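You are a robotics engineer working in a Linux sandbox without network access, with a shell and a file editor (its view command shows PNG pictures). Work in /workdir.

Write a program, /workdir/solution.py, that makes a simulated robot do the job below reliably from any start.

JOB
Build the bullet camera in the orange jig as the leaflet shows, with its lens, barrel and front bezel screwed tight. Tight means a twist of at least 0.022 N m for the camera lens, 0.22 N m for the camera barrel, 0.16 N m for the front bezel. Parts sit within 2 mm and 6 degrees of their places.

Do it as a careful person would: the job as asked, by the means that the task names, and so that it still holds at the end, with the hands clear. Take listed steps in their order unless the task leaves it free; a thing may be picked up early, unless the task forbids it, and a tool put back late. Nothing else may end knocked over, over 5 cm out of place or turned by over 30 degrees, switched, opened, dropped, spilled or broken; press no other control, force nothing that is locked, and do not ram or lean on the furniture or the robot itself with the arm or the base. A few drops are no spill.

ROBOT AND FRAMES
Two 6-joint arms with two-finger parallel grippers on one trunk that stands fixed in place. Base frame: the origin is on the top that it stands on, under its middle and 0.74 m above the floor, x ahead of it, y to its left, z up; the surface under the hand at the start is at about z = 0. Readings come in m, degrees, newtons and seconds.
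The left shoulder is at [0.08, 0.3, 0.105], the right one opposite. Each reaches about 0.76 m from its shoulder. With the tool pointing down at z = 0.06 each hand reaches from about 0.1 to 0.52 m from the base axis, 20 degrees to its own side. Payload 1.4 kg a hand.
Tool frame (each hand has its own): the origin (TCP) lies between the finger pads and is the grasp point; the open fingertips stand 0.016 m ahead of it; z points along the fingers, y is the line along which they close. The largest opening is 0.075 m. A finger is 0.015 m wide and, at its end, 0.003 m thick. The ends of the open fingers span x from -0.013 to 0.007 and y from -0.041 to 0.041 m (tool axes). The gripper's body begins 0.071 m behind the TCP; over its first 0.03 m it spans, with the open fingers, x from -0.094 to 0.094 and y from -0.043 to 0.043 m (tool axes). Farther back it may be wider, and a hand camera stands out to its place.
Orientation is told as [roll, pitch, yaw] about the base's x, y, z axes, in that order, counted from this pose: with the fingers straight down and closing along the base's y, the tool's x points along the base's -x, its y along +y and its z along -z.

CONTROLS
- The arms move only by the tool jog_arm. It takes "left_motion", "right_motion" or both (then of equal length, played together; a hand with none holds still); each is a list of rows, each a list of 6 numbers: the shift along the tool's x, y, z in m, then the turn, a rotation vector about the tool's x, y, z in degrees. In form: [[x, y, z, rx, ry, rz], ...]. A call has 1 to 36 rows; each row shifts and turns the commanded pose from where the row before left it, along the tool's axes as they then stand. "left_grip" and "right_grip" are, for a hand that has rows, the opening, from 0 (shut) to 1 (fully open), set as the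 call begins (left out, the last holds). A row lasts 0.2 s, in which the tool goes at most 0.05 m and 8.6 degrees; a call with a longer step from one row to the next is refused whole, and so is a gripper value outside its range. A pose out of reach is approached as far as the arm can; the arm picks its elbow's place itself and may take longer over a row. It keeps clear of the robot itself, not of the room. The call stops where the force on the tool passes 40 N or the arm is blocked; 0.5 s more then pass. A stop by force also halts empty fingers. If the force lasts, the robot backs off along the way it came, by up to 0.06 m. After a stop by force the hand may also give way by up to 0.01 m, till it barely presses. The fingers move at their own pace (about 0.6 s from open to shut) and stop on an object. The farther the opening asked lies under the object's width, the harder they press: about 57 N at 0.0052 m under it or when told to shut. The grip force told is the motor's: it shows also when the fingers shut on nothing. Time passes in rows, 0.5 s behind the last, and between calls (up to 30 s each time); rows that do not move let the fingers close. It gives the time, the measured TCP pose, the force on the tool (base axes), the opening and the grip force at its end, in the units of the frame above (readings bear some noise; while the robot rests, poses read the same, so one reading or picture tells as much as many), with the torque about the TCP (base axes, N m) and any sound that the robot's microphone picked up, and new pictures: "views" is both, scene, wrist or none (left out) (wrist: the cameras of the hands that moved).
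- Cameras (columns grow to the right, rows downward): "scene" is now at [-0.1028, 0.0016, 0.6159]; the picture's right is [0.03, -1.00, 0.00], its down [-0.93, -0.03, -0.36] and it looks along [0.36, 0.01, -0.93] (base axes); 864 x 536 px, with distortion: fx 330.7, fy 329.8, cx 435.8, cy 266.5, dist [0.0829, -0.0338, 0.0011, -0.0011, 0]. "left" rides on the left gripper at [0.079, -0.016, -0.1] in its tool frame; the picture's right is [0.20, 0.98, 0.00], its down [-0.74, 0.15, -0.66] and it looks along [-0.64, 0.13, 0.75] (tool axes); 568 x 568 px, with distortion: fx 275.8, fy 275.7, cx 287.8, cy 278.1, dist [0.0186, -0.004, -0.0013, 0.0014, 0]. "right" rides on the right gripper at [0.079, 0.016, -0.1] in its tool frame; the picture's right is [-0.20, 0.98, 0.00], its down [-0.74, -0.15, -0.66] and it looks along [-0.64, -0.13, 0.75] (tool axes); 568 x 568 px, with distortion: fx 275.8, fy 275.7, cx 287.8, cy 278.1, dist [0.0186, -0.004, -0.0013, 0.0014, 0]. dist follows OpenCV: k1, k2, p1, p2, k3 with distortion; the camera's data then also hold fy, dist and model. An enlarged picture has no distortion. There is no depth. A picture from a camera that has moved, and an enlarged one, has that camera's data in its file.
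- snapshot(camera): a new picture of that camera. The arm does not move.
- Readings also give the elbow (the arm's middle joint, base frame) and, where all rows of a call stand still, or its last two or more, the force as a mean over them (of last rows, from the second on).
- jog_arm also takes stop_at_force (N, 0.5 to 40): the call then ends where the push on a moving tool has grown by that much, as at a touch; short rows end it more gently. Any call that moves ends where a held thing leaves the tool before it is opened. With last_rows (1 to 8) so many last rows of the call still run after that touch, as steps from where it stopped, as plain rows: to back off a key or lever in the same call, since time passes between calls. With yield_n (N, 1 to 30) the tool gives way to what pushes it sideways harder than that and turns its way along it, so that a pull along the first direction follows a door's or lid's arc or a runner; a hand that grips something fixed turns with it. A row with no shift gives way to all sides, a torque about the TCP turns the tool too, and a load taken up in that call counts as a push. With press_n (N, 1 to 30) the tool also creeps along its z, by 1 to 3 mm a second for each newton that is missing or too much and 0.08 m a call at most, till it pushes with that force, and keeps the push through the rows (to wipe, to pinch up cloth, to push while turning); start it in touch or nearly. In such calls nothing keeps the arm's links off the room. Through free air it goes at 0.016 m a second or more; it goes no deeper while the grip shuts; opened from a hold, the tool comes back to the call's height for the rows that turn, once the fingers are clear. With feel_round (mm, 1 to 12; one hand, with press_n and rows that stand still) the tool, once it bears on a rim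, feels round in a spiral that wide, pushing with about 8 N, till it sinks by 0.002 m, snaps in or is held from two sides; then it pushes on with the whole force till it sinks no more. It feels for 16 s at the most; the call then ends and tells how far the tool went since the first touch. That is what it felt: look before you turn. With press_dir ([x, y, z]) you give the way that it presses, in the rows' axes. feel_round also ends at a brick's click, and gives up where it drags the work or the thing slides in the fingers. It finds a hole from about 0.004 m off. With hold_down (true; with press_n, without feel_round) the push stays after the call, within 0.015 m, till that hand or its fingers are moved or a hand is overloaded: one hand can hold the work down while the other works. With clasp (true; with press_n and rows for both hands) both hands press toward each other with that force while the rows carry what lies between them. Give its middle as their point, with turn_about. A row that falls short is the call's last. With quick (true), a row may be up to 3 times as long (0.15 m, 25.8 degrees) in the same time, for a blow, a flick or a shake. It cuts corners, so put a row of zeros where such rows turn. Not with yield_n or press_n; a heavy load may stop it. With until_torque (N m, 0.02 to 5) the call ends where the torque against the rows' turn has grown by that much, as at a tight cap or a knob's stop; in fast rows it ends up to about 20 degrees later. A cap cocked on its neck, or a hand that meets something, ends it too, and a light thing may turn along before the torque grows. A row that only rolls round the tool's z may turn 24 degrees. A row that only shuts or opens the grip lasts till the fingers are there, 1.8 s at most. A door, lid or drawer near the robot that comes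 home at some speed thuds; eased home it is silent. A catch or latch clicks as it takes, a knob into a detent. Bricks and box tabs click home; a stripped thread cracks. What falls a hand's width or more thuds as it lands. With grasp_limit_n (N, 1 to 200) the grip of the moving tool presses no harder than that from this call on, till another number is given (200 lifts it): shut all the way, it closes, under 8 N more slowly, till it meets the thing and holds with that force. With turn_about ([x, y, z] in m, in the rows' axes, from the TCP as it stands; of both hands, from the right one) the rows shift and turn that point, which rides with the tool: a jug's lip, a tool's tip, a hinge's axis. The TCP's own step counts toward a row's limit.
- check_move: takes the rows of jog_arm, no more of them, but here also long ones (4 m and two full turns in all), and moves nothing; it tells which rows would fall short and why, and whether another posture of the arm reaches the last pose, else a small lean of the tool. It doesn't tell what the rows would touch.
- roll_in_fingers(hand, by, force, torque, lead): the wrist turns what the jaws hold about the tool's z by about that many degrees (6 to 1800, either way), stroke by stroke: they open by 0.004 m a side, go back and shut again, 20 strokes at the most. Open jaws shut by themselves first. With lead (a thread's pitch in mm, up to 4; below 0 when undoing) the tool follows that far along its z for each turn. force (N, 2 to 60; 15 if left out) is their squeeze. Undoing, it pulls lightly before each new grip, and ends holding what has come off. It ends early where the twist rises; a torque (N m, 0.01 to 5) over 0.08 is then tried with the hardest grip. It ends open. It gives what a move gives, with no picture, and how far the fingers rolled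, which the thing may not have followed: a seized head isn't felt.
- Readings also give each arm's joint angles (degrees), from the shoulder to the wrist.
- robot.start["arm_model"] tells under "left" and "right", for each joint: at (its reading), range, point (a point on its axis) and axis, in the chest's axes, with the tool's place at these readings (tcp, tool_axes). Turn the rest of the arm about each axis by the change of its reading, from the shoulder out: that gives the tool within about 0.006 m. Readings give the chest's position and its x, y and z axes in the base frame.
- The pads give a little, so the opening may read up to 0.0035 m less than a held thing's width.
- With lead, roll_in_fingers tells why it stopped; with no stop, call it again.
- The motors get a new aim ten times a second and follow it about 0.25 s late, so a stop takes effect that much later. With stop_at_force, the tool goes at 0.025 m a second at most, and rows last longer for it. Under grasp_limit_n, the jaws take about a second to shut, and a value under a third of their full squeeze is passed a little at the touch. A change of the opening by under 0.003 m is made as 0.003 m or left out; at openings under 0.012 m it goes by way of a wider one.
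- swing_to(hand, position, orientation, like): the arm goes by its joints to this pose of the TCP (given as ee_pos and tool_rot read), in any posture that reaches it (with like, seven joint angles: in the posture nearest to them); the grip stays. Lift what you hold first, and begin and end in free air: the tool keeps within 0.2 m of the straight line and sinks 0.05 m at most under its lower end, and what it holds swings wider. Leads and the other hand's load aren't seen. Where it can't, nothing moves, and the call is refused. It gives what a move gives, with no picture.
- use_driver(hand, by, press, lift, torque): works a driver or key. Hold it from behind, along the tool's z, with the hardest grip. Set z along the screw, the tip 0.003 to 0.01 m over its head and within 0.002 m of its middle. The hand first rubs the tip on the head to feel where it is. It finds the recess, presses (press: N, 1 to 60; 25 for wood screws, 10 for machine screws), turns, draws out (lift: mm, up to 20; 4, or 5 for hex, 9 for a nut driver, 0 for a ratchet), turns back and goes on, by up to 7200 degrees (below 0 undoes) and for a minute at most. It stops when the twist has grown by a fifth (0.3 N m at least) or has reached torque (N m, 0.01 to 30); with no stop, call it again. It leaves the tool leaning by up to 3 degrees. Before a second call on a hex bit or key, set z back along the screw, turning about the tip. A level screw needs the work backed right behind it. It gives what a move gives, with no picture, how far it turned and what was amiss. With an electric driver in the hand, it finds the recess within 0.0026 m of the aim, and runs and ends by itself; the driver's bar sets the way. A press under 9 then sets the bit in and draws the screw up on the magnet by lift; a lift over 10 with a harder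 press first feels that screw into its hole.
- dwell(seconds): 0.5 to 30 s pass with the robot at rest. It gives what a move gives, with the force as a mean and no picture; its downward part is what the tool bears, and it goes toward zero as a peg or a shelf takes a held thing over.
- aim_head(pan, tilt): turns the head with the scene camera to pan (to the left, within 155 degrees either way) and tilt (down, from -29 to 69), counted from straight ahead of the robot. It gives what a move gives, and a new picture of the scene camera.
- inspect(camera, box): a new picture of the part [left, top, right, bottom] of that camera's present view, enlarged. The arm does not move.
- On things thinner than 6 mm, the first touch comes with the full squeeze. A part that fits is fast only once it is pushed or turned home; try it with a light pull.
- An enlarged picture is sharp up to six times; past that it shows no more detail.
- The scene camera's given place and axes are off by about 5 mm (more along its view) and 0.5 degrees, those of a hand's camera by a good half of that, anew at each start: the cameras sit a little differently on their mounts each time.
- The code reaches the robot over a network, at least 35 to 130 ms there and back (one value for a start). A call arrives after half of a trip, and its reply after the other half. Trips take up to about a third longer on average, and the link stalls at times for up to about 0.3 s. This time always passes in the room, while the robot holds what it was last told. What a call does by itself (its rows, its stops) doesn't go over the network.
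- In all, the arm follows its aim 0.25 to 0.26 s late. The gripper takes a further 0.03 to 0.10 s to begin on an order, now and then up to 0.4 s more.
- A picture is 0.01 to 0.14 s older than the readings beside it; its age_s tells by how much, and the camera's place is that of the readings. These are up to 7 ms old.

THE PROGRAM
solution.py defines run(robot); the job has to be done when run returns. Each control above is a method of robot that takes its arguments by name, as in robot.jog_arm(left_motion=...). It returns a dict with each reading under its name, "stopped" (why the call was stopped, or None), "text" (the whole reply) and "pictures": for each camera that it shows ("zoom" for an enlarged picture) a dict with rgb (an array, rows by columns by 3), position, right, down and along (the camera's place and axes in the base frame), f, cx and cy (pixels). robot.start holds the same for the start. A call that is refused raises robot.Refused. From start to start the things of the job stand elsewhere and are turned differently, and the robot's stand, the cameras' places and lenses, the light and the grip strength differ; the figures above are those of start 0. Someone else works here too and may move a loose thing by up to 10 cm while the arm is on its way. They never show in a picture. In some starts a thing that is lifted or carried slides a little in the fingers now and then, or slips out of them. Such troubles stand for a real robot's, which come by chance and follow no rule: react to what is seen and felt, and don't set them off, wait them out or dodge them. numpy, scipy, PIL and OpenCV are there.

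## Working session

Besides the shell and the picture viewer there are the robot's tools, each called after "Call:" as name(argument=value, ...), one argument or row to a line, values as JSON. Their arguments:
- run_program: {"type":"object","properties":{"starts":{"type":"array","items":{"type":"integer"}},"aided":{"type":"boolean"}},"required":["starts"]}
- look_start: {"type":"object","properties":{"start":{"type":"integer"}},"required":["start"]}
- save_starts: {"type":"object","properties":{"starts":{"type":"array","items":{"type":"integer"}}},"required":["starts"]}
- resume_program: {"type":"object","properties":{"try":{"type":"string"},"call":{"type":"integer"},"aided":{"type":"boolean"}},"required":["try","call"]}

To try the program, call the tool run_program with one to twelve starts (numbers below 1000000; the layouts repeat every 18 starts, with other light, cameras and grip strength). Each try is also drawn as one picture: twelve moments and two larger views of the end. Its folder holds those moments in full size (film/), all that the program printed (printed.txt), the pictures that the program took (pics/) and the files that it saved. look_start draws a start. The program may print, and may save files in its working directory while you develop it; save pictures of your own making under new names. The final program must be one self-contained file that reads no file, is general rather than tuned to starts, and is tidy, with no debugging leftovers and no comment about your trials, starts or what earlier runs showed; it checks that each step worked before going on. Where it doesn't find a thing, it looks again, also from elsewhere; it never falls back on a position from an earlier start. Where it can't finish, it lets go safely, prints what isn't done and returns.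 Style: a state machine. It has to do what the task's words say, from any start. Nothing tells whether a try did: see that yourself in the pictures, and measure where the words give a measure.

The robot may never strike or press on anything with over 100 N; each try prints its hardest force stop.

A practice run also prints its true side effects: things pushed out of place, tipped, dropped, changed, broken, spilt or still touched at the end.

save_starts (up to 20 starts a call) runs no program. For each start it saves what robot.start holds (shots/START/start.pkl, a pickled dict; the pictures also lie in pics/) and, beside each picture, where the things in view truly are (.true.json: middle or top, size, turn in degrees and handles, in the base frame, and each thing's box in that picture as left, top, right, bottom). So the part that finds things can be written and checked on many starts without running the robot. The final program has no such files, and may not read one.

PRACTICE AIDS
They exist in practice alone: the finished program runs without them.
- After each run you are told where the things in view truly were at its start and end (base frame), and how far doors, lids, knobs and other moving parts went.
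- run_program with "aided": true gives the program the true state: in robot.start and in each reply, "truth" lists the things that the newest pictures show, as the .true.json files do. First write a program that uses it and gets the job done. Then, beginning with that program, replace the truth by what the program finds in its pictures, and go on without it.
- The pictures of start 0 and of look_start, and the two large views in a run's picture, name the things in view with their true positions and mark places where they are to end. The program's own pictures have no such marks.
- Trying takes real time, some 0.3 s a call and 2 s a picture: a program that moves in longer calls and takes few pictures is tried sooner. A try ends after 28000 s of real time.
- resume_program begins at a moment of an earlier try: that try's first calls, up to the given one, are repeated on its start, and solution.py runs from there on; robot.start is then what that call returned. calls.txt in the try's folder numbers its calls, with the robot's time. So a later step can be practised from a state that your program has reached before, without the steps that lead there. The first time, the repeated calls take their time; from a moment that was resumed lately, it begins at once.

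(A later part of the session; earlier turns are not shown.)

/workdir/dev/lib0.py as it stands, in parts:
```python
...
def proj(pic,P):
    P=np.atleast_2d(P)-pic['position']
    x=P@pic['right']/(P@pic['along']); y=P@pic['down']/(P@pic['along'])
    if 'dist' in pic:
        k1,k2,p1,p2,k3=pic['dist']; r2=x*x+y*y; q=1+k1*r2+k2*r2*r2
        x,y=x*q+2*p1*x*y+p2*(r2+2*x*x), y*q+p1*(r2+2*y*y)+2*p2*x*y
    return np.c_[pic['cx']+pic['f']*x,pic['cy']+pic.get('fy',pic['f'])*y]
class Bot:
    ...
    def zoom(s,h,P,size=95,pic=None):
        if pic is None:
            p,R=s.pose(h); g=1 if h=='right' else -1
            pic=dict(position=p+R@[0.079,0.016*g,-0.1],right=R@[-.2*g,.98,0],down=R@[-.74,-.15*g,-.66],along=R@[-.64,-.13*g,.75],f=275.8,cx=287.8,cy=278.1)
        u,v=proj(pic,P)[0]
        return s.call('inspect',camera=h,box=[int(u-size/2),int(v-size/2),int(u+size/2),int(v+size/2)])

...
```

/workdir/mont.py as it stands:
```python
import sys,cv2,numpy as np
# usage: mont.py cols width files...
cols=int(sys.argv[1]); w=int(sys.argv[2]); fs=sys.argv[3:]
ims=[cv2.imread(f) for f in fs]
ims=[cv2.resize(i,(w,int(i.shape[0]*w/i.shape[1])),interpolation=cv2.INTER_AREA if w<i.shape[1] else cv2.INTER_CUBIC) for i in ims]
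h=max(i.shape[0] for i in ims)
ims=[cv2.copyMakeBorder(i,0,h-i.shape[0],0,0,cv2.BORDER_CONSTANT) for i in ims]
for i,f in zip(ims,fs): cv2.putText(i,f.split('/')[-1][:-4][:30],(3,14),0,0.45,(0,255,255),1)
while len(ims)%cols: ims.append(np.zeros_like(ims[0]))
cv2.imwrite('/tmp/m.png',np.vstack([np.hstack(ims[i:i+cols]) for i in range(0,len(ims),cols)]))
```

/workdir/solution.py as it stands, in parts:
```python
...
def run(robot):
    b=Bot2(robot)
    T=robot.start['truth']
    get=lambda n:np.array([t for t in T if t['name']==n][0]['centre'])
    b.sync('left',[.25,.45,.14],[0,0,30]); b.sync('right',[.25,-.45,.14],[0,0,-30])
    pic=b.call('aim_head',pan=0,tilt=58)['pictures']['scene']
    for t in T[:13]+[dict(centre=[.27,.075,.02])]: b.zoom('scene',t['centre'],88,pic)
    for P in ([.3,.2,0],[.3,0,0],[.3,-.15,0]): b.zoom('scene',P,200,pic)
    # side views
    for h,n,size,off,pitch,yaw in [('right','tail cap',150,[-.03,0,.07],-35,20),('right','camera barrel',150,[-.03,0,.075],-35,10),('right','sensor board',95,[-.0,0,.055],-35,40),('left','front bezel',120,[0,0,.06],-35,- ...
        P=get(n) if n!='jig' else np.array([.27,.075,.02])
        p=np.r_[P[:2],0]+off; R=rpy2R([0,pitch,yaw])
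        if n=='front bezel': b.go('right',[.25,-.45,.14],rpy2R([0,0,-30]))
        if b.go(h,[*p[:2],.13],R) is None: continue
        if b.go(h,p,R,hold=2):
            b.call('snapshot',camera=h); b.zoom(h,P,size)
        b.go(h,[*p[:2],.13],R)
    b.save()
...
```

View /tmp/m.png

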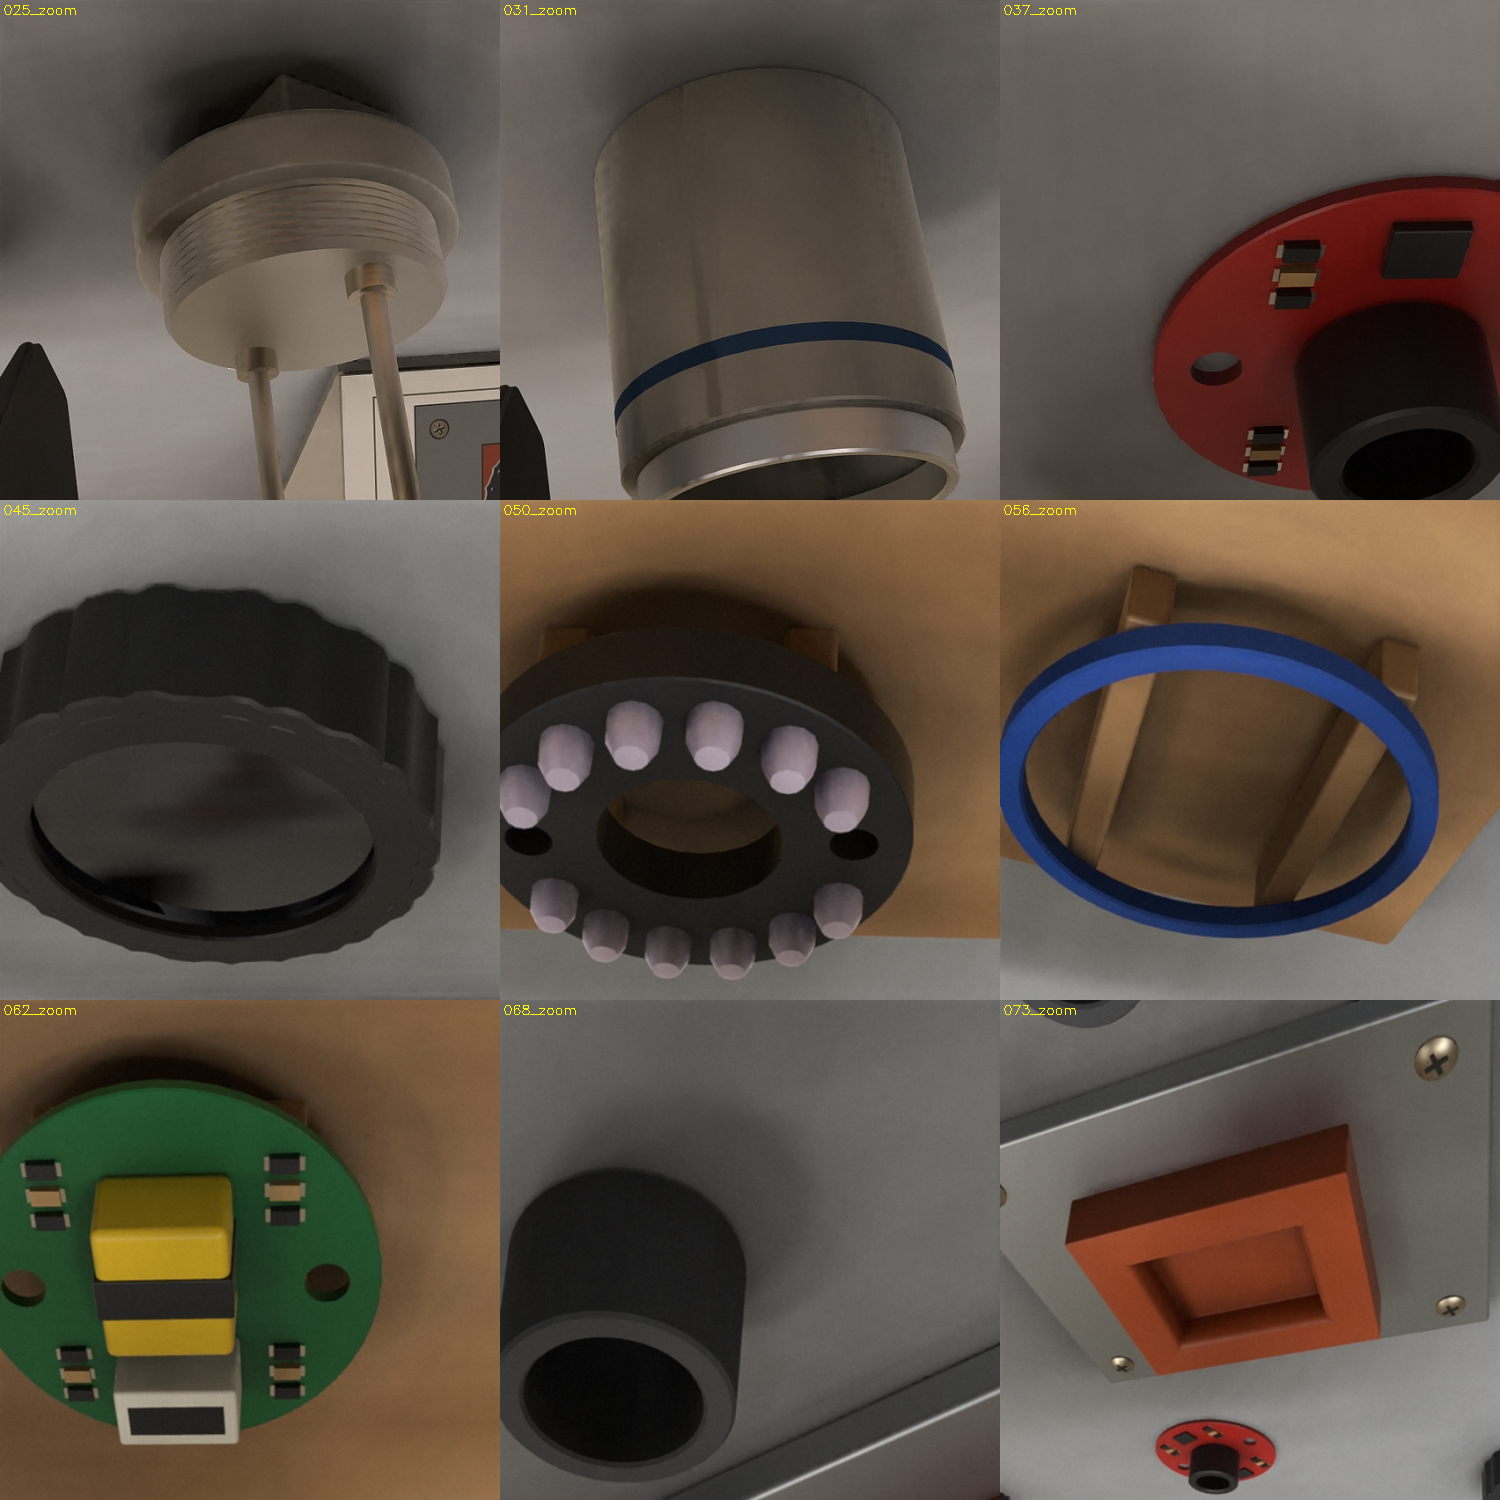

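```bash
cd /workdir; cat > dev/vis0.py <<'EOF'
import numpy as np, cv2, json, pickle, glob
from scipy.spatial.transform import Rotation as Rot
np.set_printoptions(precision=2,suppress=True,linewidth=200)
def rv(v): return cv2.Rodrigues(np.asarray(v,float))[0]
def logR(R): return Rot.from_matrix(R).as_rotvec()
def pose(p=(0,0,0),R=None):
    T=np.eye(4);T[:3,3]=p
    if R is not None:T[:3,:3]=R
    return T
def inv(T): return pose(-T[:3,:3].T@T[:3,3],T[:3,:3].T)
def app(T,P): return P@T[:3,:3].T+T[:3,3]
def rz(d): return rv([0,0,np.radians(d)])
class View:
    def __init__(s,rgb,f,cx,cy,T):
        s.rgb=rgb;s.f=f;s.c=np.array([cx,cy]);s.T=T
        s.im=cv2.GaussianBlur(np.log(rgb.astype(np.float32)+25),(0,0),1.0)
    def proj(s,Pc): return Pc[...,:2]/Pc[...,2:]*s.f+s.c
def load(path):
    d=json.load(open(path[:-4]+'.json'));rgb=cv2.imread(path)[...,::-1].copy()
    if 'dist' in d:
        rgb=cv2.undistort(rgb,np.array([[d['f'],0,d['cx']],[0,d['fy'],d['cy']],[0,0,1]]),np.array(d['dist']),None,np.array([[d['f'],0,d['cx']],[0,d['f'],d['cy']],[0,0,1]]))
    v=View(rgb,d['f'],d['cx'],d['cy'],pose(np.array(d['position'])*1e3,Rot.from_matrix(np.array([d['right'],d['down'],d['along']]).T).as_matrix()));v.name=path
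    return v
class Model:
    def __init__(s): s.P=[];s.D=[];s.tubes=[];s.boxes=[];s.sides=[]
    def circle(s,r,z,at=(0,0),n=48):
        a=np.arange(n)*2*np.pi/n
        s.P.append(np.c_[at[0]+r*np.cos(a),at[1]+r*np.sin(a),z+0*a]);s.D.append(np.c_[-np.sin(a),np.cos(a),0*a]);return s
    def line(s,a,b,n=10):
        a=np.array(a,float);b=np.array(b,float);t=np.linspace(.1,.9,n)[:,None]
        s.P.append(a+t*(b-a));s.D.append((b-a)/np.linalg.norm(b-a)+0*t);return s
    def rect(s,hx,hy,z,at=(0,0),n=10):
        c=[(at[0]+i*hx,at[1]+j*hy,z) for i,j in((1,1),(-1,1),(-1,-1),(1,-1))]
        for k in range(4): s.line(c[k],c[k-1],n)
        return s
    def tube(s,r,z0,z1,ri=0,at=(0,0),n=48,ns=6,top=True,bot=True):
        for z,on in((z0,bot),(z1,top)):
            if on:
                s.circle(r,z,at,n)
                if ri: s.circle(ri,z,at,n)
        s.tubes.append((*at,r,ri,z0,z1))
        if ns: s.sides.append((*at,r,z0,z1,ns))
        return s
    def box(s,hx,hy,z0,z1,at=(0,0),n=10,top=True,bot=True):
        if bot:s.rect(hx,hy,z0,at,n)
        if top:s.rect(hx,hy,z1,at,n)
        s.boxes.append(([at[0]-hx,at[1]-hy,z0],[at[0]+hx,at[1]+hy,z1]));return s
    def edges(s,eye):
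        P=list(s.P);D=list(s.D)
        for x,y,r,z0,z1,n in s.sides:
            d=eye[:2]-(x,y);a=np.arctan2(d[1],d[0]);b=np.arccos(min(1,r/np.hypot(*d)))
            for t in(a+b,a-b):
                z=z0+(z1-z0)*np.linspace(.1,.9,n)
                P.append(np.c_[x+r*np.cos(t)+0*z,y+r*np.sin(t)+0*z,z]);D.append(np.c_[0*z,0*z,1+0*z])
        return np.vstack(P),np.vstack(D)
    def hidden(s,P,eye,e=.12):
        d=eye-P;d=np.where(abs(d)<1e-9,1e-9,d);h=np.zeros(len(P),bool);a=d[:,0]**2+d[:,1]**2
        for x,y,r,ri,z0,z1 in s.tubes:
            o=P[:,:2]-(x,y);b=(o*d[:,:2]).sum(1);c=(o*o).sum(1)
            ta,tb=(z0+e-P[:,2])/d[:,2],(z1-e-P[:,2])/d[:,2]
            w=np.sqrt(np.maximum(b*b-a*(c-(r-e)**2),0))
            lo=np.maximum(np.maximum(np.minimum(ta,tb),0),(-b-w)/a);hi=np.minimum(np.maximum(ta,tb),(-b+w)/a)
            far=np.maximum(a*lo*lo+2*b*lo+c,a*hi*hi+2*b*hi+c)
            h|=(hi>lo)&((far>(ri+e)**2)|(ri==0))
        for lo,hi in s.boxes:
            ta,tb=(np.add(lo,e)-P)/d,(np.add(hi,-e)-P)/d
            h|=np.maximum(ta,tb).min(1)>np.maximum(np.minimum(ta,tb).max(1),0)
        return h
def outline(v,M,Tco,mask=None):
    eye=inv(Tco)[:3,3];P,D=M.edges(eye);ok=~M.hidden(P,eye)
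    Pc=app(Tco,P);uv=v.proj(Pc);t=v.proj(app(Tco,P+.1*D))-uv;n=np.c_[t[:,1],-t[:,0]];n/=np.linalg.norm(n,axis=1)[:,None]+1e-12
    ok&=Pc[:,2]>20
    return np.flatnonzero(ok),P[ok],uv[ok],n[ok]
def inside(v,uv,m=3):
    H,W=v.im.shape[:2];return (uv[:,0]>m)&(uv[:,1]>m)&(uv[:,0]<W-m-1)&(uv[:,1]<H-m-1)
def orient(v,k):
    if not hasattr(v,'o'): v.o={}
    if k not in v.o:
        im=cv2.resize(v.im,None,fx=1/k,fy=1/k,interpolation=cv2.INTER_AREA) if k>1 else v.im
        gx=cv2.Sobel(im,-1,1,0)/8;gy=cv2.Sobel(im,-1,0,1)/8
        a,b,c=[cv2.GaussianBlur(q.sum(2),(0,0),.6) for q in(gx*gx,gx*gy,gy*gy)];m=a+c+.04**2
        v.o[k]=((a-c)/m,2*b/m)
    return v.o[k]
def slide(v,uv,n,reach,k):
    C,S=orient(v,k);R=int(reach/k)+1;H,W=C.shape
    p=np.rint((uv+.5)/k-.5).astype(int);pad=2*R+1
    C=np.pad(C,pad);S=np.pad(S,pad);acc=np.zeros((2*R+1,2*R+1),np.float32)
    for (x,y),(a,b) in zip(p,n):
        if -R<=x<W+R and -R<=y<H+R:
            sl=(slice(y+pad-R,y+pad+R+1),slice(x+pad-R,x+pad+R+1));acc+=C[sl]*np.float32(a*a-b*b)+S[sl]*np.float32(2*a*b)
    y,x=np.unravel_index(acc.argmax(),acc.shape)
    return np.array([x-R,y-R])*k,acc.max()/len(p)
def search(v,uv,n,w):
    W=int(w*2+2);o=np.arange(-W-1,W+2,dtype=np.float32);t=np.c_[-n[:,1],n[:,0]]
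    prof=0
    for k in(-2,0,2):
        q=((uv+k*t)[:,None]+o[None,:,None]*n[:,None]).astype(np.float32)
        prof=prof+cv2.remap(v.im,q[...,0],q[...,1],cv2.INTER_LINEAR,borderMode=cv2.BORDER_REPLICATE)
    g=np.linalg.norm(prof[:,2:]-prof[:,:-2],axis=2)/6
    c=g[:,1:-1];l=g[:,:-2];r=g[:,2:];pk=(c>l)&(c>=r)&(c>.012)
    d=o[2:-2]+np.clip(.5*(l-r)/np.minimum(l+r-2*c,-1e-9),-.5,.5)
    st=c*c/(c*c+.035**2)
    sc=pk*st*c**.3*np.exp(-.5*(d/w)**2);j=sc.argmax(1);i=np.arange(len(j))
    return d[i,j],(st*pk)[i,j]
def fit(v,M,Tco,prior=None,ws=(6,4,3,2,1.5,1.5)):
    """twist in object frame"""
    T0=Tco.copy();prior=np.diag(1/np.array([20,20,20,.1,.1,.1])**2) if prior is None else prior
    for w in ws:
        idx,P,uv,n=outline(v,M,Tco);tot=len(idx);k=inside(v,uv);idx,P,uv,n=idx[k],P[k],uv[k],n[k]
        if len(P)<12: return None
        d,st=search(v,uv,n,w);goal=uv+d[:,None]*n
        for it in range(3):
            Pc=app(Tco,P);e=((goal-v.proj(Pc))*n).sum(1)
            g=np.c_[n,-(n*Pc[:,:2]).sum(1)/Pc[:,2]]*v.f/Pc[:,2:]@Tco[:3,:3];J=np.c_[g,np.cross(P,g)]
            wt=st/(1+(e/(w*.5))**2)**2/.5**2
            H=J.T@(J*wt[:,None]);D=inv(Tco)@T0;x0=np.r_[D[:3,3],logR(D[:3,:3])]
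            x=np.linalg.solve(H+prior,J.T@(wt*e)+prior@x0);Tco=Tco@pose(x[:3],rv(x[3:]))
    good=(abs(e)<1.2)*np.minimum(1,st*2)
    return dict(T=Tco,H=H,score=good.mean(),seen=len(P)/tot,idx=idx,goal=goal,n=n,wt=wt,e=e,good=good)
def locate(v,M,Two,reach_mm=25,size=40,prior=None):
    best=None
    for dz in(0,-5,5):
        Tco=inv(v.T)@Two;Tco[:3,3]*=1+dz/Tco[2,3];z=Tco[2,3]
        if z<30:return None
        _,P,uv,n=outline(v,M,Tco)
        if len(P)<12:return None
        k=max(1,int(round(size*v.f/z/45)))
        sh,sc=slide(v,uv,n,reach_mm*v.f/z,k)
        a=Tco[:3,3]/np.linalg.norm(Tco[:3,3]);b=Tco[:3,3]+np.r_[sh*z/v.f,0];b/=np.linalg.norm(b)
        Tco=pose(R=rv(np.cross(a,b)))@Tco
        r=fit(v,M,Tco,prior,ws=(max(k,2),max(k*.7,2),max(k*.5,2),2,1.5,1.5))
        if r and(best is None or r['score']>best['score']):best=r;r['coarse']=sc
        if best and best['score']>.8:break
    return best
def draw(v,items,scale=1,crop=False):
    im=cv2.resize((255*(v.rgb[...,::-1]/255)**.7).astype(np.uint8),None,fx=scale,fy=scale,interpolation=cv2.INTER_CUBIC)
    for M,Tco in items:
        _,P,uv,n=outline(v,M,Tco);d,st=search(v,uv,n,1.5)
        for p,g in zip(uv,(abs(d)<1.2)&(st>.2)): cv2.circle(im,tuple(int(x) for x in((p+.5)*scale-.5)*16),16,(0,255,0) if g else(0,0,255),-1,cv2.LINE_AA,4)
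    if crop:
        c=(uv.min(0)+uv.max(0))/2*scale;s=int((uv.max(0)-uv.min(0)).max()*scale*1.25);im=cv2.getRectSubPix(im,(s,s),tuple(c))
    return im
def montage(ims,cols,w,out='/tmp/m.png',labels=None):
    ims=[cv2.resize(i,(w,int(i.shape[0]*w/i.shape[1])),interpolation=cv2.INTER_AREA if w<i.shape[1] else cv2.INTER_CUBIC) for i in ims];h=max(i.shape[0] for i in ims)
    ims=[cv2.copyMakeBorder(i,0,h-i.shape[0],0,0,cv2.BORDER_CONSTANT) for i in ims]
    for i,l in zip(ims,labels or []): cv2.putText(i,l,(3,14),0,0.45,(0,255,255),1)
    while len(ims)%cols: ims.append(np.zeros_like(ims[0]))
    cv2.imwrite(out,np.vstack([np.hstack(ims[i:i+cols]) for i in range(0,len(ims),cols)]))
EOF
python3 mont.py 4 390 $(ls runs/005_start10/pics/*zoom.png | sed -n '1p;4p;7p;8p;11p;12p;14p;16p')
cat > t.py <<'EOF'
import sys; sys.path.insert(0,'/workdir/dev')
from vis0 import *
fs=sorted(glob.glob('runs/005_start10/pics/*zoom.png'))
ims=[]
for i,s in((0,260),(3,160),(6,60),(7,60),(10,130),(11,260),(13,400),(5,100)):
    v=load(fs[i]);ims.append(cv2.getRectSubPix(v.rgb[...,::-1].copy(),(s,s),(432,269)));print(v.f,v.rgb.shape)
montage(ims,4,390)
EOF
python3 t.py
```

```text
2366.9 (538, 864, 3)
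2364.7 (538, 864, 3)
2392.5 (538, 864, 3)
2371.1 (538, 864, 3)
2366.9 (538, 864, 3)
2373.2 (538, 864, 3)
2362.6 (538, 864, 3)
2371.1 (538, 864, 3)
```

View /tmp/m.png

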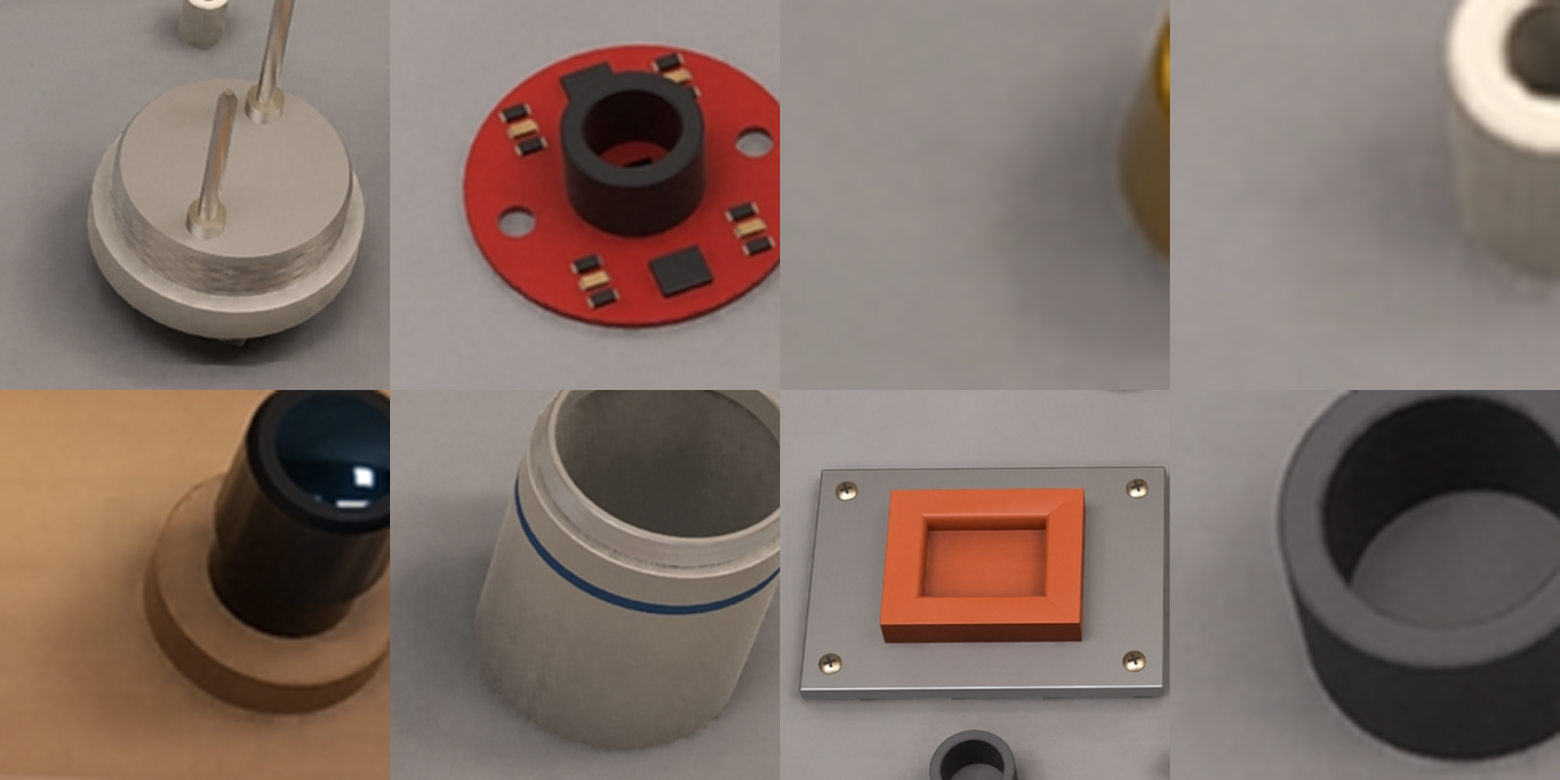

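```bash
cd /workdir; cat > dev/dims.py <<'EOF'
import sys; sys.path.insert(0,'/workdir/dev')
from vis0 import *
from scipy.optimize import least_squares
from types import SimpleNamespace as NS
def m_cap(p):
    M=Model().tube(p.r,p.z1,p.z2).tube(p.rt,p.z2,p.z3).box(p.fx,p.fy,0,p.z1,top=False)
    for s in(-1,1): M.tube(p.rc,p.z3,p.z4,at=(s*p.d,0),n=16,ns=2).tube(p.rr,p.z4,68,at=(s*p.d,0),ns=14,top=False,bot=False)
    return M
def m_ring(p): return Model().tube(p.r,0,p.h,p.ri,n=64,ns=0)
def m_power(p):
    M=Model().tube(p.r,0,p.h,n=64,ns=0).box(p.bx,p.by,p.h,p.bz,at=(0,p.b0),n=6).box(p.cx,p.cy,p.h,p.cz,at=(0,p.c0),n=6).rect(p.ex,p.ey,p.cz,(0,p.c0),4)
    for s in(-1,1): M.circle(p.rh,p.h,(s*p.d,0),20)
    return M
def m_sensor(p):
    M=Model().tube(p.r,0,p.h,n=64,ns=0).tube(p.ro,p.h,p.z,p.ri,n=32)
    for s in(-1,1): M.circle(p.rh,p.h,(s*p.d,0),20).box(p.cx,p.cx,p.h,p.cz,(0,s*p.c0),4)
    return M
def m_diode(p):
    M=Model().tube(p.r,0,p.h,p.ri,n=48,ns=2)
    for s in(-1,1):
        M.circle(p.rh,p.h,(s*p.d,0),20)
        for k in range(6):
            a=np.radians(90*s+(k-2.5)*p.da);M.tube(p.rl,p.h,p.zl,at=(p.dl*np.cos(a),p.dl*np.sin(a)),n=8,ns=1,top=False)
    return M
def m_tube(p): return Model().tube(p.r,0,p.h,p.ri,n=32)
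def m_lens(p): return Model().tube(p.r,p.z2,p.h,n=32).tube(p.r1,p.z1,p.z2,n=32).tube(p.r0,0,p.z1,n=32,ns=3).circle(p.rg,p.h,n=32)
def m_barrel(p): return Model().tube(p.r,0,p.z1).tube(p.rn,p.z1,p.h,ns=2).circle(p.ri,p.h).circle(p.r,p.b0).circle(p.r,p.b1)
def m_bezel(p): return Model().tube(p.r,0,p.h).circle(p.ri,p.h,n=96)
def m_jig(p):
    M=Model().box(p.px,p.py,0,p.pz,n=16).box(p.bx,p.by,p.pz,p.bz,n=16).rect(p.ix,p.iy,p.bz,n=6)
    for i in(-1,1):
        for j in(-1,1): M.circle(p.rs,p.pz,(i*p.sx,j*p.sy),12).line((i*p.bx,j*p.by,p.pz),(i*p.bx,j*p.by,p.bz),3)
    return M
SPEC={'tail cap':(m_cap,dict(r=29,z1=10,z2=20,rt=25,z3=32,fx=18,fy=13,rc=3.8,z4=36,d=18,rr=2),['r']),
'sealing ring':(m_ring,dict(r=29,h=4,ri=25.5),['r']),
'power board':(m_power,dict(r=23,h=1.6,bx=7,by=8,bz=10,b0=-1,cx=6.5,cy=3.5,cz=11,c0=12,ex=5,ey=1.6,rh=2.6,d=18),['r']),
'sensor board':(m_sensor,dict(r=23,h=1.6,ro=9,z=14,ri=6.3,rh=2.6,d=18,cx=3.5,cz=2.6,c0=16),['r']),
'diode ring':(m_diode,dict(r=23,h=6,ri=10,rh=2.6,d=18,da=25,rl=2.7,zl=10,dl=18),['r']),
'lens hood':(m_tube,dict(r=12.5,h=17,ri=9.3),['r']),
'brass spacer':(m_tube,dict(r=5,h=12,ri=2.6),['r']),
'nylon spacer':(m_tube,dict(r=5,h=14,ri=2.6),['r']),
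'camera lens':(m_lens,dict(r=8.5,h=30,z2=17,r1=7.5,z1=7,r0=6,rg=6),['r','h']),
'camera barrel':(m_barrel,dict(r=29,h=65,z1=58,rn=26.5,ri=25,b0=47,b1=49.5),['r']),
'front bezel':(m_bezel,dict(r=30,h=14,ri=21.5),['h']),
'jig':(m_jig,dict(px=55,py=40,pz=6,bx=30,by=25,bz=16,ix=20,iy=15,rs=3.3,sx=46,sy=31),['px'])}
def model(n): return SPEC[n][0](NS(**SPEC[n][1]))
def fitdims(name,views,Ts,ws=(8,6,4,3,2,1.5,1.5),fixed=None):
    f,p,fx=SPEC[name];fixed=fixed or fx;keys=[k for k in p if k not in fixed];Ts=list(Ts);p0=dict(p)
    for w in ws:
        M=f(NS(**p));C=[]
        for v,T in zip(views,Ts):
            idx,P,uv,n=outline(v,M,T);k=inside(v,uv);ww=max(1.5,w*v.f/T[2,3]/10);d,st=search(v,uv[k],n[k],ww);C.append((idx[k],uv[k]+d[:,None]*n[k],n[k],np.sqrt(st)/ww*2))
        def res(x):
            M=f(NS(**{**p,**dict(zip(keys,x))}));out=[(x[:len(keys)]-[p0[k] for k in keys])*.3]
            for i,(v,T,(idx,g,n,st)) in enumerate(zip(views,Ts,C)):
                y=x[len(keys)+6*i:][:6];T=T@pose(y[:3],rv(y[3:]/30));P,_=M.edges(inv(T)[:3,3]);out+=[((g-v.proj(app(T,P[idx])))*n).sum(1)*st,y*.1]
            return np.concatenate(out)
        x=least_squares(res,np.r_[[p[k] for k in keys],np.zeros(6*len(views))],loss='cauchy',max_nfev=8).x
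        p.update({k:round(float(a),2) for k,a in zip(keys,x)})
        for i in range(len(Ts)): y=x[len(keys)+6*i:][:6];Ts[i]=Ts[i]@pose(y[:3],rv(y[3:]/30))
    return Ts
def truthT(t): return pose([t['centre'][0]*1e3,t['centre'][1]*1e3,t['foot_top_z'][0]*1e3],rz(t['yaw']))
if __name__=='__main__':
    TR=json.load(open('shots/10/pics/000_scene.true.json'))['things'][:13]+[dict(name='jig',centre=[.27,.075],foot_top_z=[0],yaw=-90,size=[.06])]
    f5=sorted(glob.glob('runs/005_start10/pics/*zoom.png'));f4=sorted(glob.glob('runs/004_start10/pics/*zoom.png'))
    use={0:[f4[0],f5[17]],1:[f4[7],f5[22]],2:[f4[9],f5[23]],3:[f4[5],f5[19]],4:[f4[8],f5[21]],5:[f4[10],f5[24]],7:[f4[3]],10:[f4[2]],11:[f4[1],f5[18]],12:[f4[6],f5[20]],13:[f4[4],f5[25]]}
    ims=[]
    for i,fs in use.items():
        t=TR[i];n=t['name'];views=[load(f) for f in [f5[i]]+fs]
        for rep in range(2):
            R=[locate(v,model(n),truthT(t),size=t['size'][0]*1e3) for v in views]
            Ts=fitdims(n,views,[r['T'] for r in R])
        print(n,[round(float(r['score']),2) for r in R],SPEC[n][1])
        ims+=[draw(v,[(model(n),T)],crop=True) for v,T in zip(views[1:],Ts[1:])]
    montage(ims,5,320)
EOF
time python3 dev/dims.py
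```

```text
tail cap [0.85, 0.71, 0.74] {'r': 29, 'z1': 9.91, 'z2': 19.07, 'rt': 24.05, 'z3': 31.63, 'fx': 16.64, 'fy': 12.57, 'rc': 4.02, 'z4': 35.68, 'd': 17.05, 'rr': 2.02}
sealing ring [0.98, 0.39, 0.64] {'r': 29, 'h': 3.14, 'ri': 25.51}
power board [0.96, 0.94, 0.91] {'r': 23, 'h': 0.0, 'bx': 7.01, 'by': 7.64, 'bz': 8.91, 'b0': -0.62, 'cx': 7.01, 'cy': 2.91, 'cz': 9.19, 'c0': 12.02, 'ex': 5.52, 'ey': 1.25, 'rh': 2.6, 'd': 18.0}
sensor board [0.89, 0.76, 0.84] {'r': 23, 'h': 1.28, 'ro': 9.47, 'z': 12.98, 'ri': 6.35, 'rh': 2.52, 'd': 17.02, 'cx': 3.53, 'cz': 1.71, 'c0': 16.11}
diode ring [0.97, 0.89, 0.94] {'r': 23, 'h': 6.0, 'ri': 9.73, 'rh': 2.48, 'd': 17.04, 'da': 23.95, 'rl': 2.6, 'zl': 10.0, 'dl': 18.1}
lens hood [0.93, 0.88, 0.96] {'r': 12.5, 'h': 16.43, 'ri': 9.21}
nylon spacer [0.92, 0.62] {'r': 5, 'h': 13.66, 'ri': 2.54}
camera lens [0.81, 0.76] {'r': 8.5, 'h': 30, 'z2': 15.99, 'r1': 7.16, 'z1': 7.02, 'r0': 2.91, 'rg': 5.7}
camera barrel [0.8, 0.51, 0.79] {'r': 29, 'h': 64.73, 'z1': 57.89, 'rn': 26.07, 'ri': 24.59, 'b0': 45.74, 'b1': 48.7}
front bezel [0.84, 0.62, 0.65] {'r': 31.32, 'h': 14, 'ri': 23.17}
jig [0.89, 0.85, 0.79] {'px': 55, 'py': 40.06, 'pz': 6.9, 'bx': 30.28, 'by': 24.09, 'bz': 18.82, 'ix': 19.14, 'iy': 14.89, 'rs': 3.71, 'sx': 46.54, 'sy': 31.22}
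real	0m44.587s
user	1m12.165s
sys	0m0.238s
```

View /tmp/m.png

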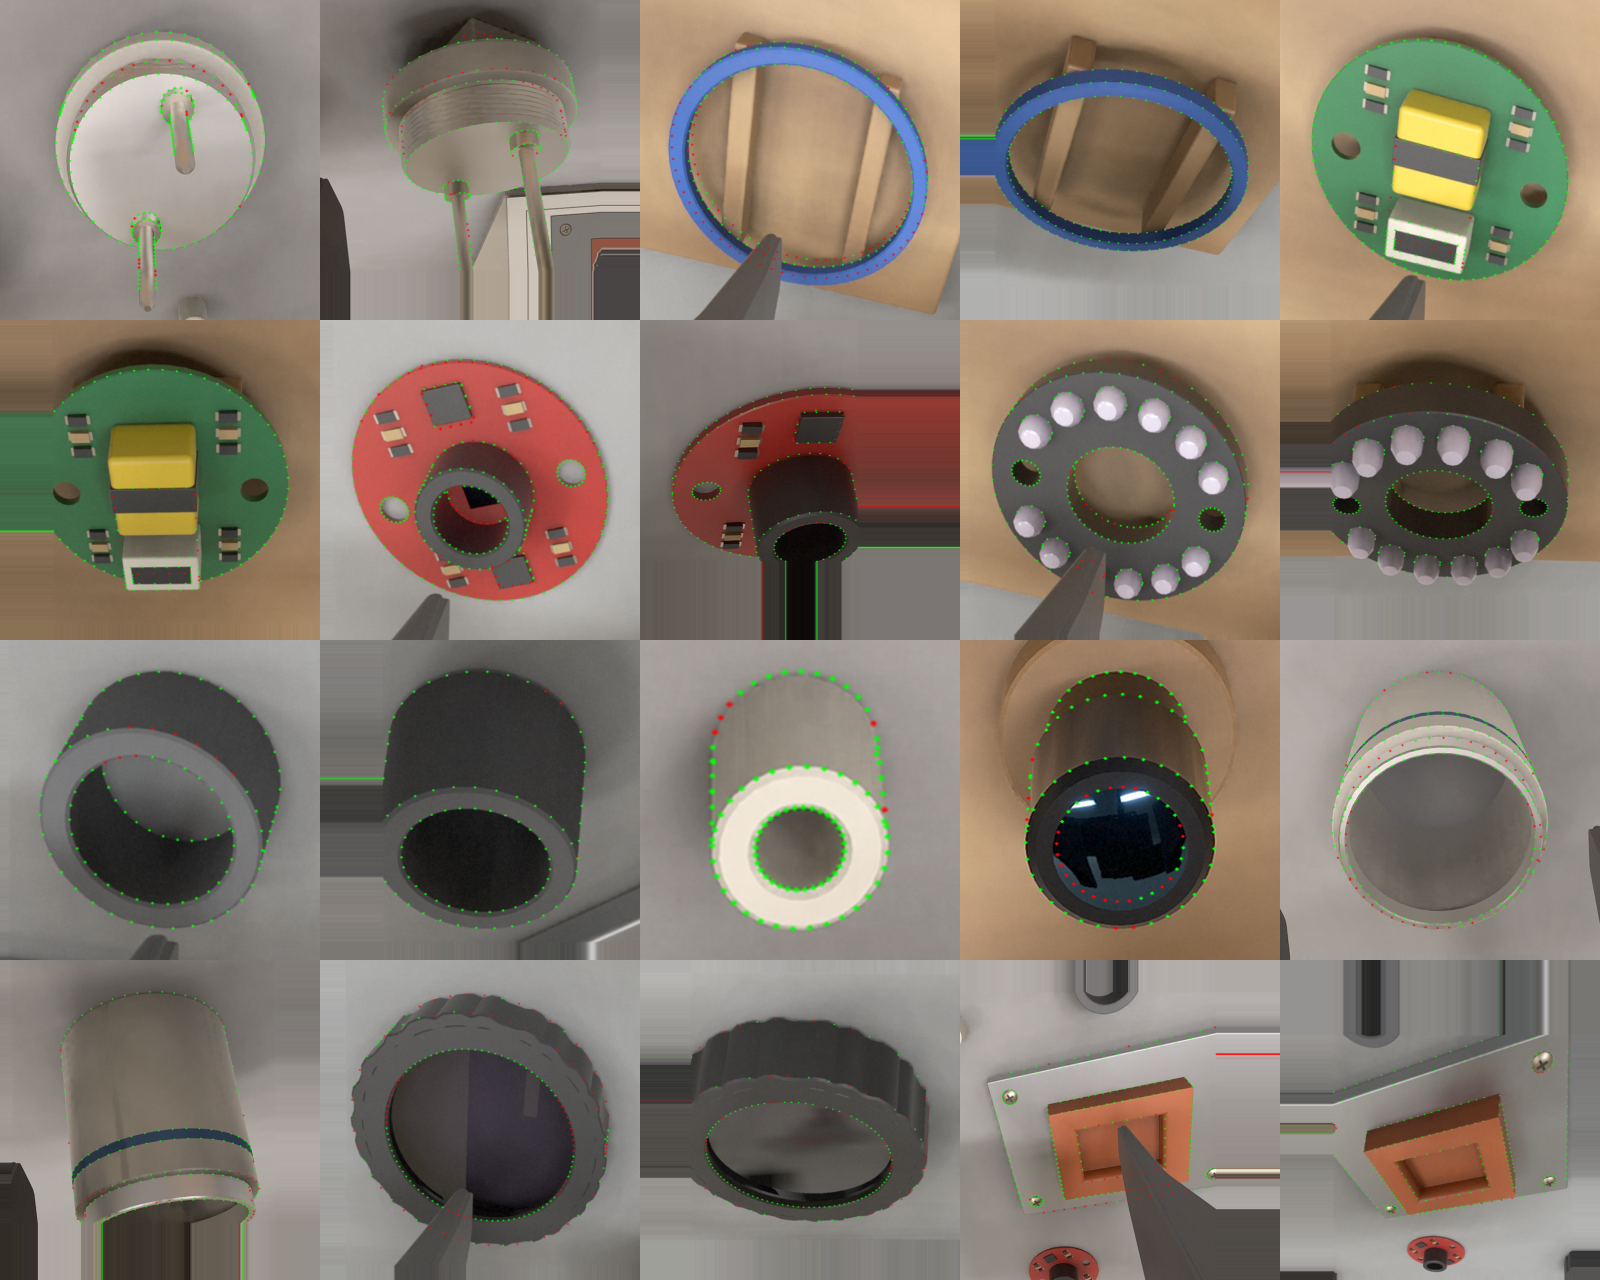

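```bash
cd /workdir; export OMP_NUM_THREADS=1 OPENBLAS_NUM_THREADS=1; python3 - <<'EOF'
import re
s=open('dev/dims.py').read()
s=s.replace("def model(n)","""for n,d in {'tail cap':{'z1': 10, 'z2': 19.3, 'rt': 24, 'z3': 31.7, 'fx': 16.64, 'fy': 12.57, 'rc': 4, 'z4': 35.7, 'd': 17, 'rr': 2},'sealing ring':dict(h=3.5,ri=25.3),
'power board':{'h': 1.6, 'bx': 7, 'by': 7.6, 'bz': 10.3, 'b0': -0.6, 'cx': 7, 'cy': 2.9, 'cz': 10.7, 'c0': 12, 'ex': 5.5, 'ey': 1.25, 'rh': 2.5, 'd': 17},
'sensor board':{'h': 1.6, 'ro': 9.47, 'z': 13.4, 'ri': 6.35, 'rh': 2.52, 'd': 17.02, 'cx': 3.53, 'cz': 2.4, 'c0': 16},
'diode ring':{'h': 6.0, 'ri': 9.73, 'rh': 2.48, 'd': 17, 'da': 24, 'rl': 2.6, 'zl': 10.0, 'dl': 18},'lens hood':dict(h=16.5,ri=9.2),'nylon spacer':dict(h=13.8,ri=2.54),'brass spacer':dict(h=11.8,ri=2.54),
'camera lens':{'z2': 16, 'r1': 7.1, 'z1': 7,'rg': 6.5},'camera barrel':{'h': 64.73, 'z1': 57.89, 'rn': 26.07, 'ri': 24.59, 'b0': 45.74, 'b1': 48.7},'front bezel':dict(r=31.1,ri=23),
'jig':{'py': 40.06, 'pz': 6, 'bx': 30.28, 'by': 24.09, 'bz': 18, 'ix': 19.14, 'iy': 14.89, 'rs': 3.71, 'sx': 46.54, 'sy': 31.22}}.items(): SPEC[n][1].update(d)
def model(n)""")
open('dev/dims.py','w').write(s)
EOF
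cat > dev/ba1.py <<'EOF'
from dims import *
TR=json.load(open('shots/10/pics/000_scene.true.json'))['things'][:13]+[dict(name='jig',centre=[.27,.075],foot_top_z=[0],yaw=-90,size=[.06])]
f5=sorted(glob.glob('runs/005_start10/pics/*zoom.png'))
def tw(x): return pose(x[:3],rv(x[3:6]))
def lg(T): return np.r_[T[:3,3],logR(T[:3,:3])]
def sq(H): w,V=np.linalg.eigh(H);return (V*np.sqrt(np.maximum(w,0))).T
ms=[]
for i,t in enumerate(TR):
    v=load(f5[i]);r=locate(v,model(t['name']),truthT(t),size=t['size'][0]*1e3);ms.append((v.T,r['T'],sq(r['H'])));print(t['name'],round(r['score'],2),(v.T@r['T'])[:3,3]-truthT(t)[:3,3],np.degrees(lg(inv(truthT(t))@v.T@r['T'])[3:]))
def W(x,i): y=x[6+3*i:][:3];return pose([y[0],y[1],0])@truthT(TR[i])@pose(R=rz(y[2]))
def res(x):
    o=[x[:3]/5,x[3:6]/.01]
    for i,(C,T,S) in enumerate(ms):
        o.append(S@lg(inv(T)@inv(C@tw(x))@W(x,i))*.2);o.append(x[6+3*i:][:3]/(.3 if i<13 else 30))
    return np.concatenate(o)
x=least_squares(res,np.zeros(6+42),loss='soft_l1').x;print(x[:3],np.degrees(x[3:6]),x[6:].reshape(-1,3).T)
Ws=[W(x,i) for i in range(14)]
L=pickle.load(open('runs/005_start10/log.pkl','rb'))
out=[]
for f in f5[26:]:
    k=int(f.split('/')[-1][:3]);n,a,r,_=L[k-1];h=a['camera'];v=load(f);C=v.T
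    for rep in range(2):
        found=[]
        for i,t in enumerate(TR):
            c=app(inv(C),Ws[i][:3,3])
            if c[2]<30 or i==1 or not inside(v,v.proj(c)[None],-20)[0] or (rep==0 and t['size'][0]<.02): continue
            Wi=v.T@inv(C)@Ws[i]
            q=locate(v,model(t['name']),Wi,size=t['size'][0]*1e3,reach_mm=25 if rep==0 else 4)
            if q and q['score']>.55 and q['seen']>.4: found.append((i,q,sq(q['H'])))
        if not found: break
        rs=lambda y:np.concatenate([S@lg(inv(q['T'])@inv(v.T@tw(y))@Ws[i])*.1 for i,q,S in found]+[y[:3]/20,y[3:]/.1])
        s=least_squares(rs,lg(inv(v.T)@C),loss='soft_l1' if rep==0 else 'cauchy');C=v.T@tw(s.x)
    if not found: continue
    Hh=s.jac.T@s.jac;sd=np.sqrt(np.diag(np.linalg.inv(Hh)))
    out.append(dict(k=k,h=h,Cr=v.T,C=C,H=Hh,last=r['last'],found=[(i,q['T'],q['H'],q['score']) for i,q,S in found]))
    print(k,h[0],len(found),np.array(r['last'][h+'_joint angles'])[[0,1,3,4,5,6]].round(0),C[:3,3]-v.T[:3,3],np.degrees(logR(C[:3,:3]@v.T[:3,:3].T)),'sd %.1f %.2f'%(sd[:3].max(),np.degrees(sd[3:].max())))
pickle.dump((out,Ws),open('dev/ba1.pkl','wb'))
EOF
time python3 dev/ba1.py > /tmp/o.txt; head -48 /tmp/o.txt; tail -22 /tmp/o.txt
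```

```text
tail cap 0.83 [ 2.86 -7.39 13.61] [-0.24 -0.91  0.4 ]
sealing ring 0.89 [ 0.43 -6.07  6.26] [ 0.65 -0.01  2.34]
power board 0.83 [-0.59 -7.22  6.85] [ 0.49 -0.27  0.54]
sensor board 0.89 [ 2.06 -6.88  8.1 ] [ 0.35 -0.6   0.41]
diode ring 0.97 [ 0.09 -6.43  7.77] [ 0.39 -0.51  0.39]
lens hood 0.92 [ 1.31 -7.51  6.25] [-1.05  0.28 -0.26]
brass spacer 0.69 [-2.39 -7.48 19.37] [-1.73  2.65 -0.21]
nylon spacer 0.93 [ 5.39 -8.23 -0.06] [-0.37 -0.74 -0.3 ]
brass spacer 0.77 [-2.28 -8.72 15.34] [ 2.74  0.07 -0.22]
nylon spacer 0.92 [ 8.14 -8.25  4.19] [ 0.19  0.02 -2.99]
camera lens 0.73 [ 1.86 -7.84  9.45] [-0.17  0.32 -0.3 ]
camera barrel 0.8 [ 2.11 -7.77 11.7 ] [-0.08  0.37 -4.02]
front bezel 0.93 [ 20.78   0.04 -16.06] [-0.82 -0.13 -0.25]
jig 0.89 [11.97 -1.72  2.94] [ 0.88 -0.7   0.18]
[-3.83  1.62  9.37] [-0.33 -0.29  0.47] [[ 2.98  0.55 -0.3  -0.05  0.31 -0.14 -0.26  0.22 -0.08 -0.04 -0.27  0.11 -0.19  7.93]
 [-0.44  0.07 -0.08  0.08  0.46 -0.07 -0.39 -0.47  0.14  0.14  0.56 -0.23  0.17  5.16]
 [ 0.05  0.    0.05  0.03  0.07  0.    0.   -0.   -0.   -0.   -0.    0.01 -0.    0.03]]
77 l 5 [ 35.  23.  77.  86. 102.  74.] [-5.05 -0.4  -1.33] [ 2.06  0.35 -0.98] sd 1.8 0.48
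80 l 3 [ 35.  23.  77.  86. 102.  73.] [3.68 5.92 7.09] [ 2.13  0.56 -1.03] sd 3.2 0.72
82 l 5 [  7. -16. 123.  63.  85.  -7.] [1.35 4.88 5.57] [ 1.13  0.47 -0.95] sd 2.0 0.34
tail cap 0.83 [ 2.86 -7.39 13.61] [-0.24 -0.91  0.4 ]
sealing ring 0.89 [ 0.43 -6.07  6.26] [ 0.65 -0.01  2.34]
power board 0.83 [-0.59 -7.22  6.85] [ 0.49 -0.27  0.54]
sensor board 0.89 [ 2.06 -6.88  8.1 ] [ 0.35 -0.6   0.41]
diode ring 0.97 [ 0.09 -6.43  7.77] [ 0.39 -0.51  0.39]
lens hood 0.92 [ 1.31 -7.51  6.25] [-1.05  0.28 -0.26]
brass spacer 0.69 [-2.39 -7.48 19.37] [-1.73  2.65 -0.21]
nylon spacer 0.93 [ 5.39 -8.23 -0.06] [-0.37 -0.74 -0.3 ]
brass spacer 0.77 [-2.28 -8.72 15.34] [ 2.74  0.07 -0.22]
nylon spacer 0.92 [ 8.14 -8.25  4.19] [ 0.19  0.02 -2.99]
camera lens 0.73 [ 1.86 -7.84  9.45] [-0.17  0.32 -0.3 ]
camera barrel 0.8 [ 2.11 -7.77 11.7 ] [-0.08  0.37 -4.02]
front bezel 0.93 [ 20.78   0.04 -16.06] [-0.82 -0.13 -0.25]
jig 0.89 [11.97 -1.72  2.94] [ 0.88 -0.7   0.18]
[-3.83  1.62  9.37] [-0.33 -0.29  0.47] [[ 2.98  0.55 -0.3  -0.05  0.31 -0.14 -0.26  0.22 -0.08 -0.04 -0.27  0.11 -0.19  7.93]
 [-0.44  0.07 -0.08  0.08  0.46 -0.07 -0.39 -0.47  0.14  0.14  0.56 -0.23  0.17  5.16]
 [ 0.05  0.    0.05  0.03  0.07  0.    0.   -0.   -0.   -0.   -0.    0.01 -0.    0.03]]
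77 l 5 [ 35.  23.  77.  86. 102.  74.] [-5.05 -0.4  -1.33] [ 2.06  0.35 -0.98] sd 1.8 0.48
80 l 3 [ 35.  23.  77.  86. 102.  73.] [3.68 5.92 7.09] [ 2.13  0.56 -1.03] sd 3.2 0.72
82 l 5 [  7. -16. 123.  63.  85.  -7.] [1.35 4.88 5.57] [ 1.13  0.47 -0.95] sd 2.0 0.34Traceback (most recent call last):
  File "/workdir/dev/ba1.py", line 21, in <module>
    k=int(f.split('/')[-1][:3]);n,a,r,_=L[k-1];h=a['camera'];v=load(f);C=v.T
                                                 ~^^^^^^^^^^
KeyError: 'camera'

real	0m9.651s
user	0m9.459s
sys	0m0.144s
```

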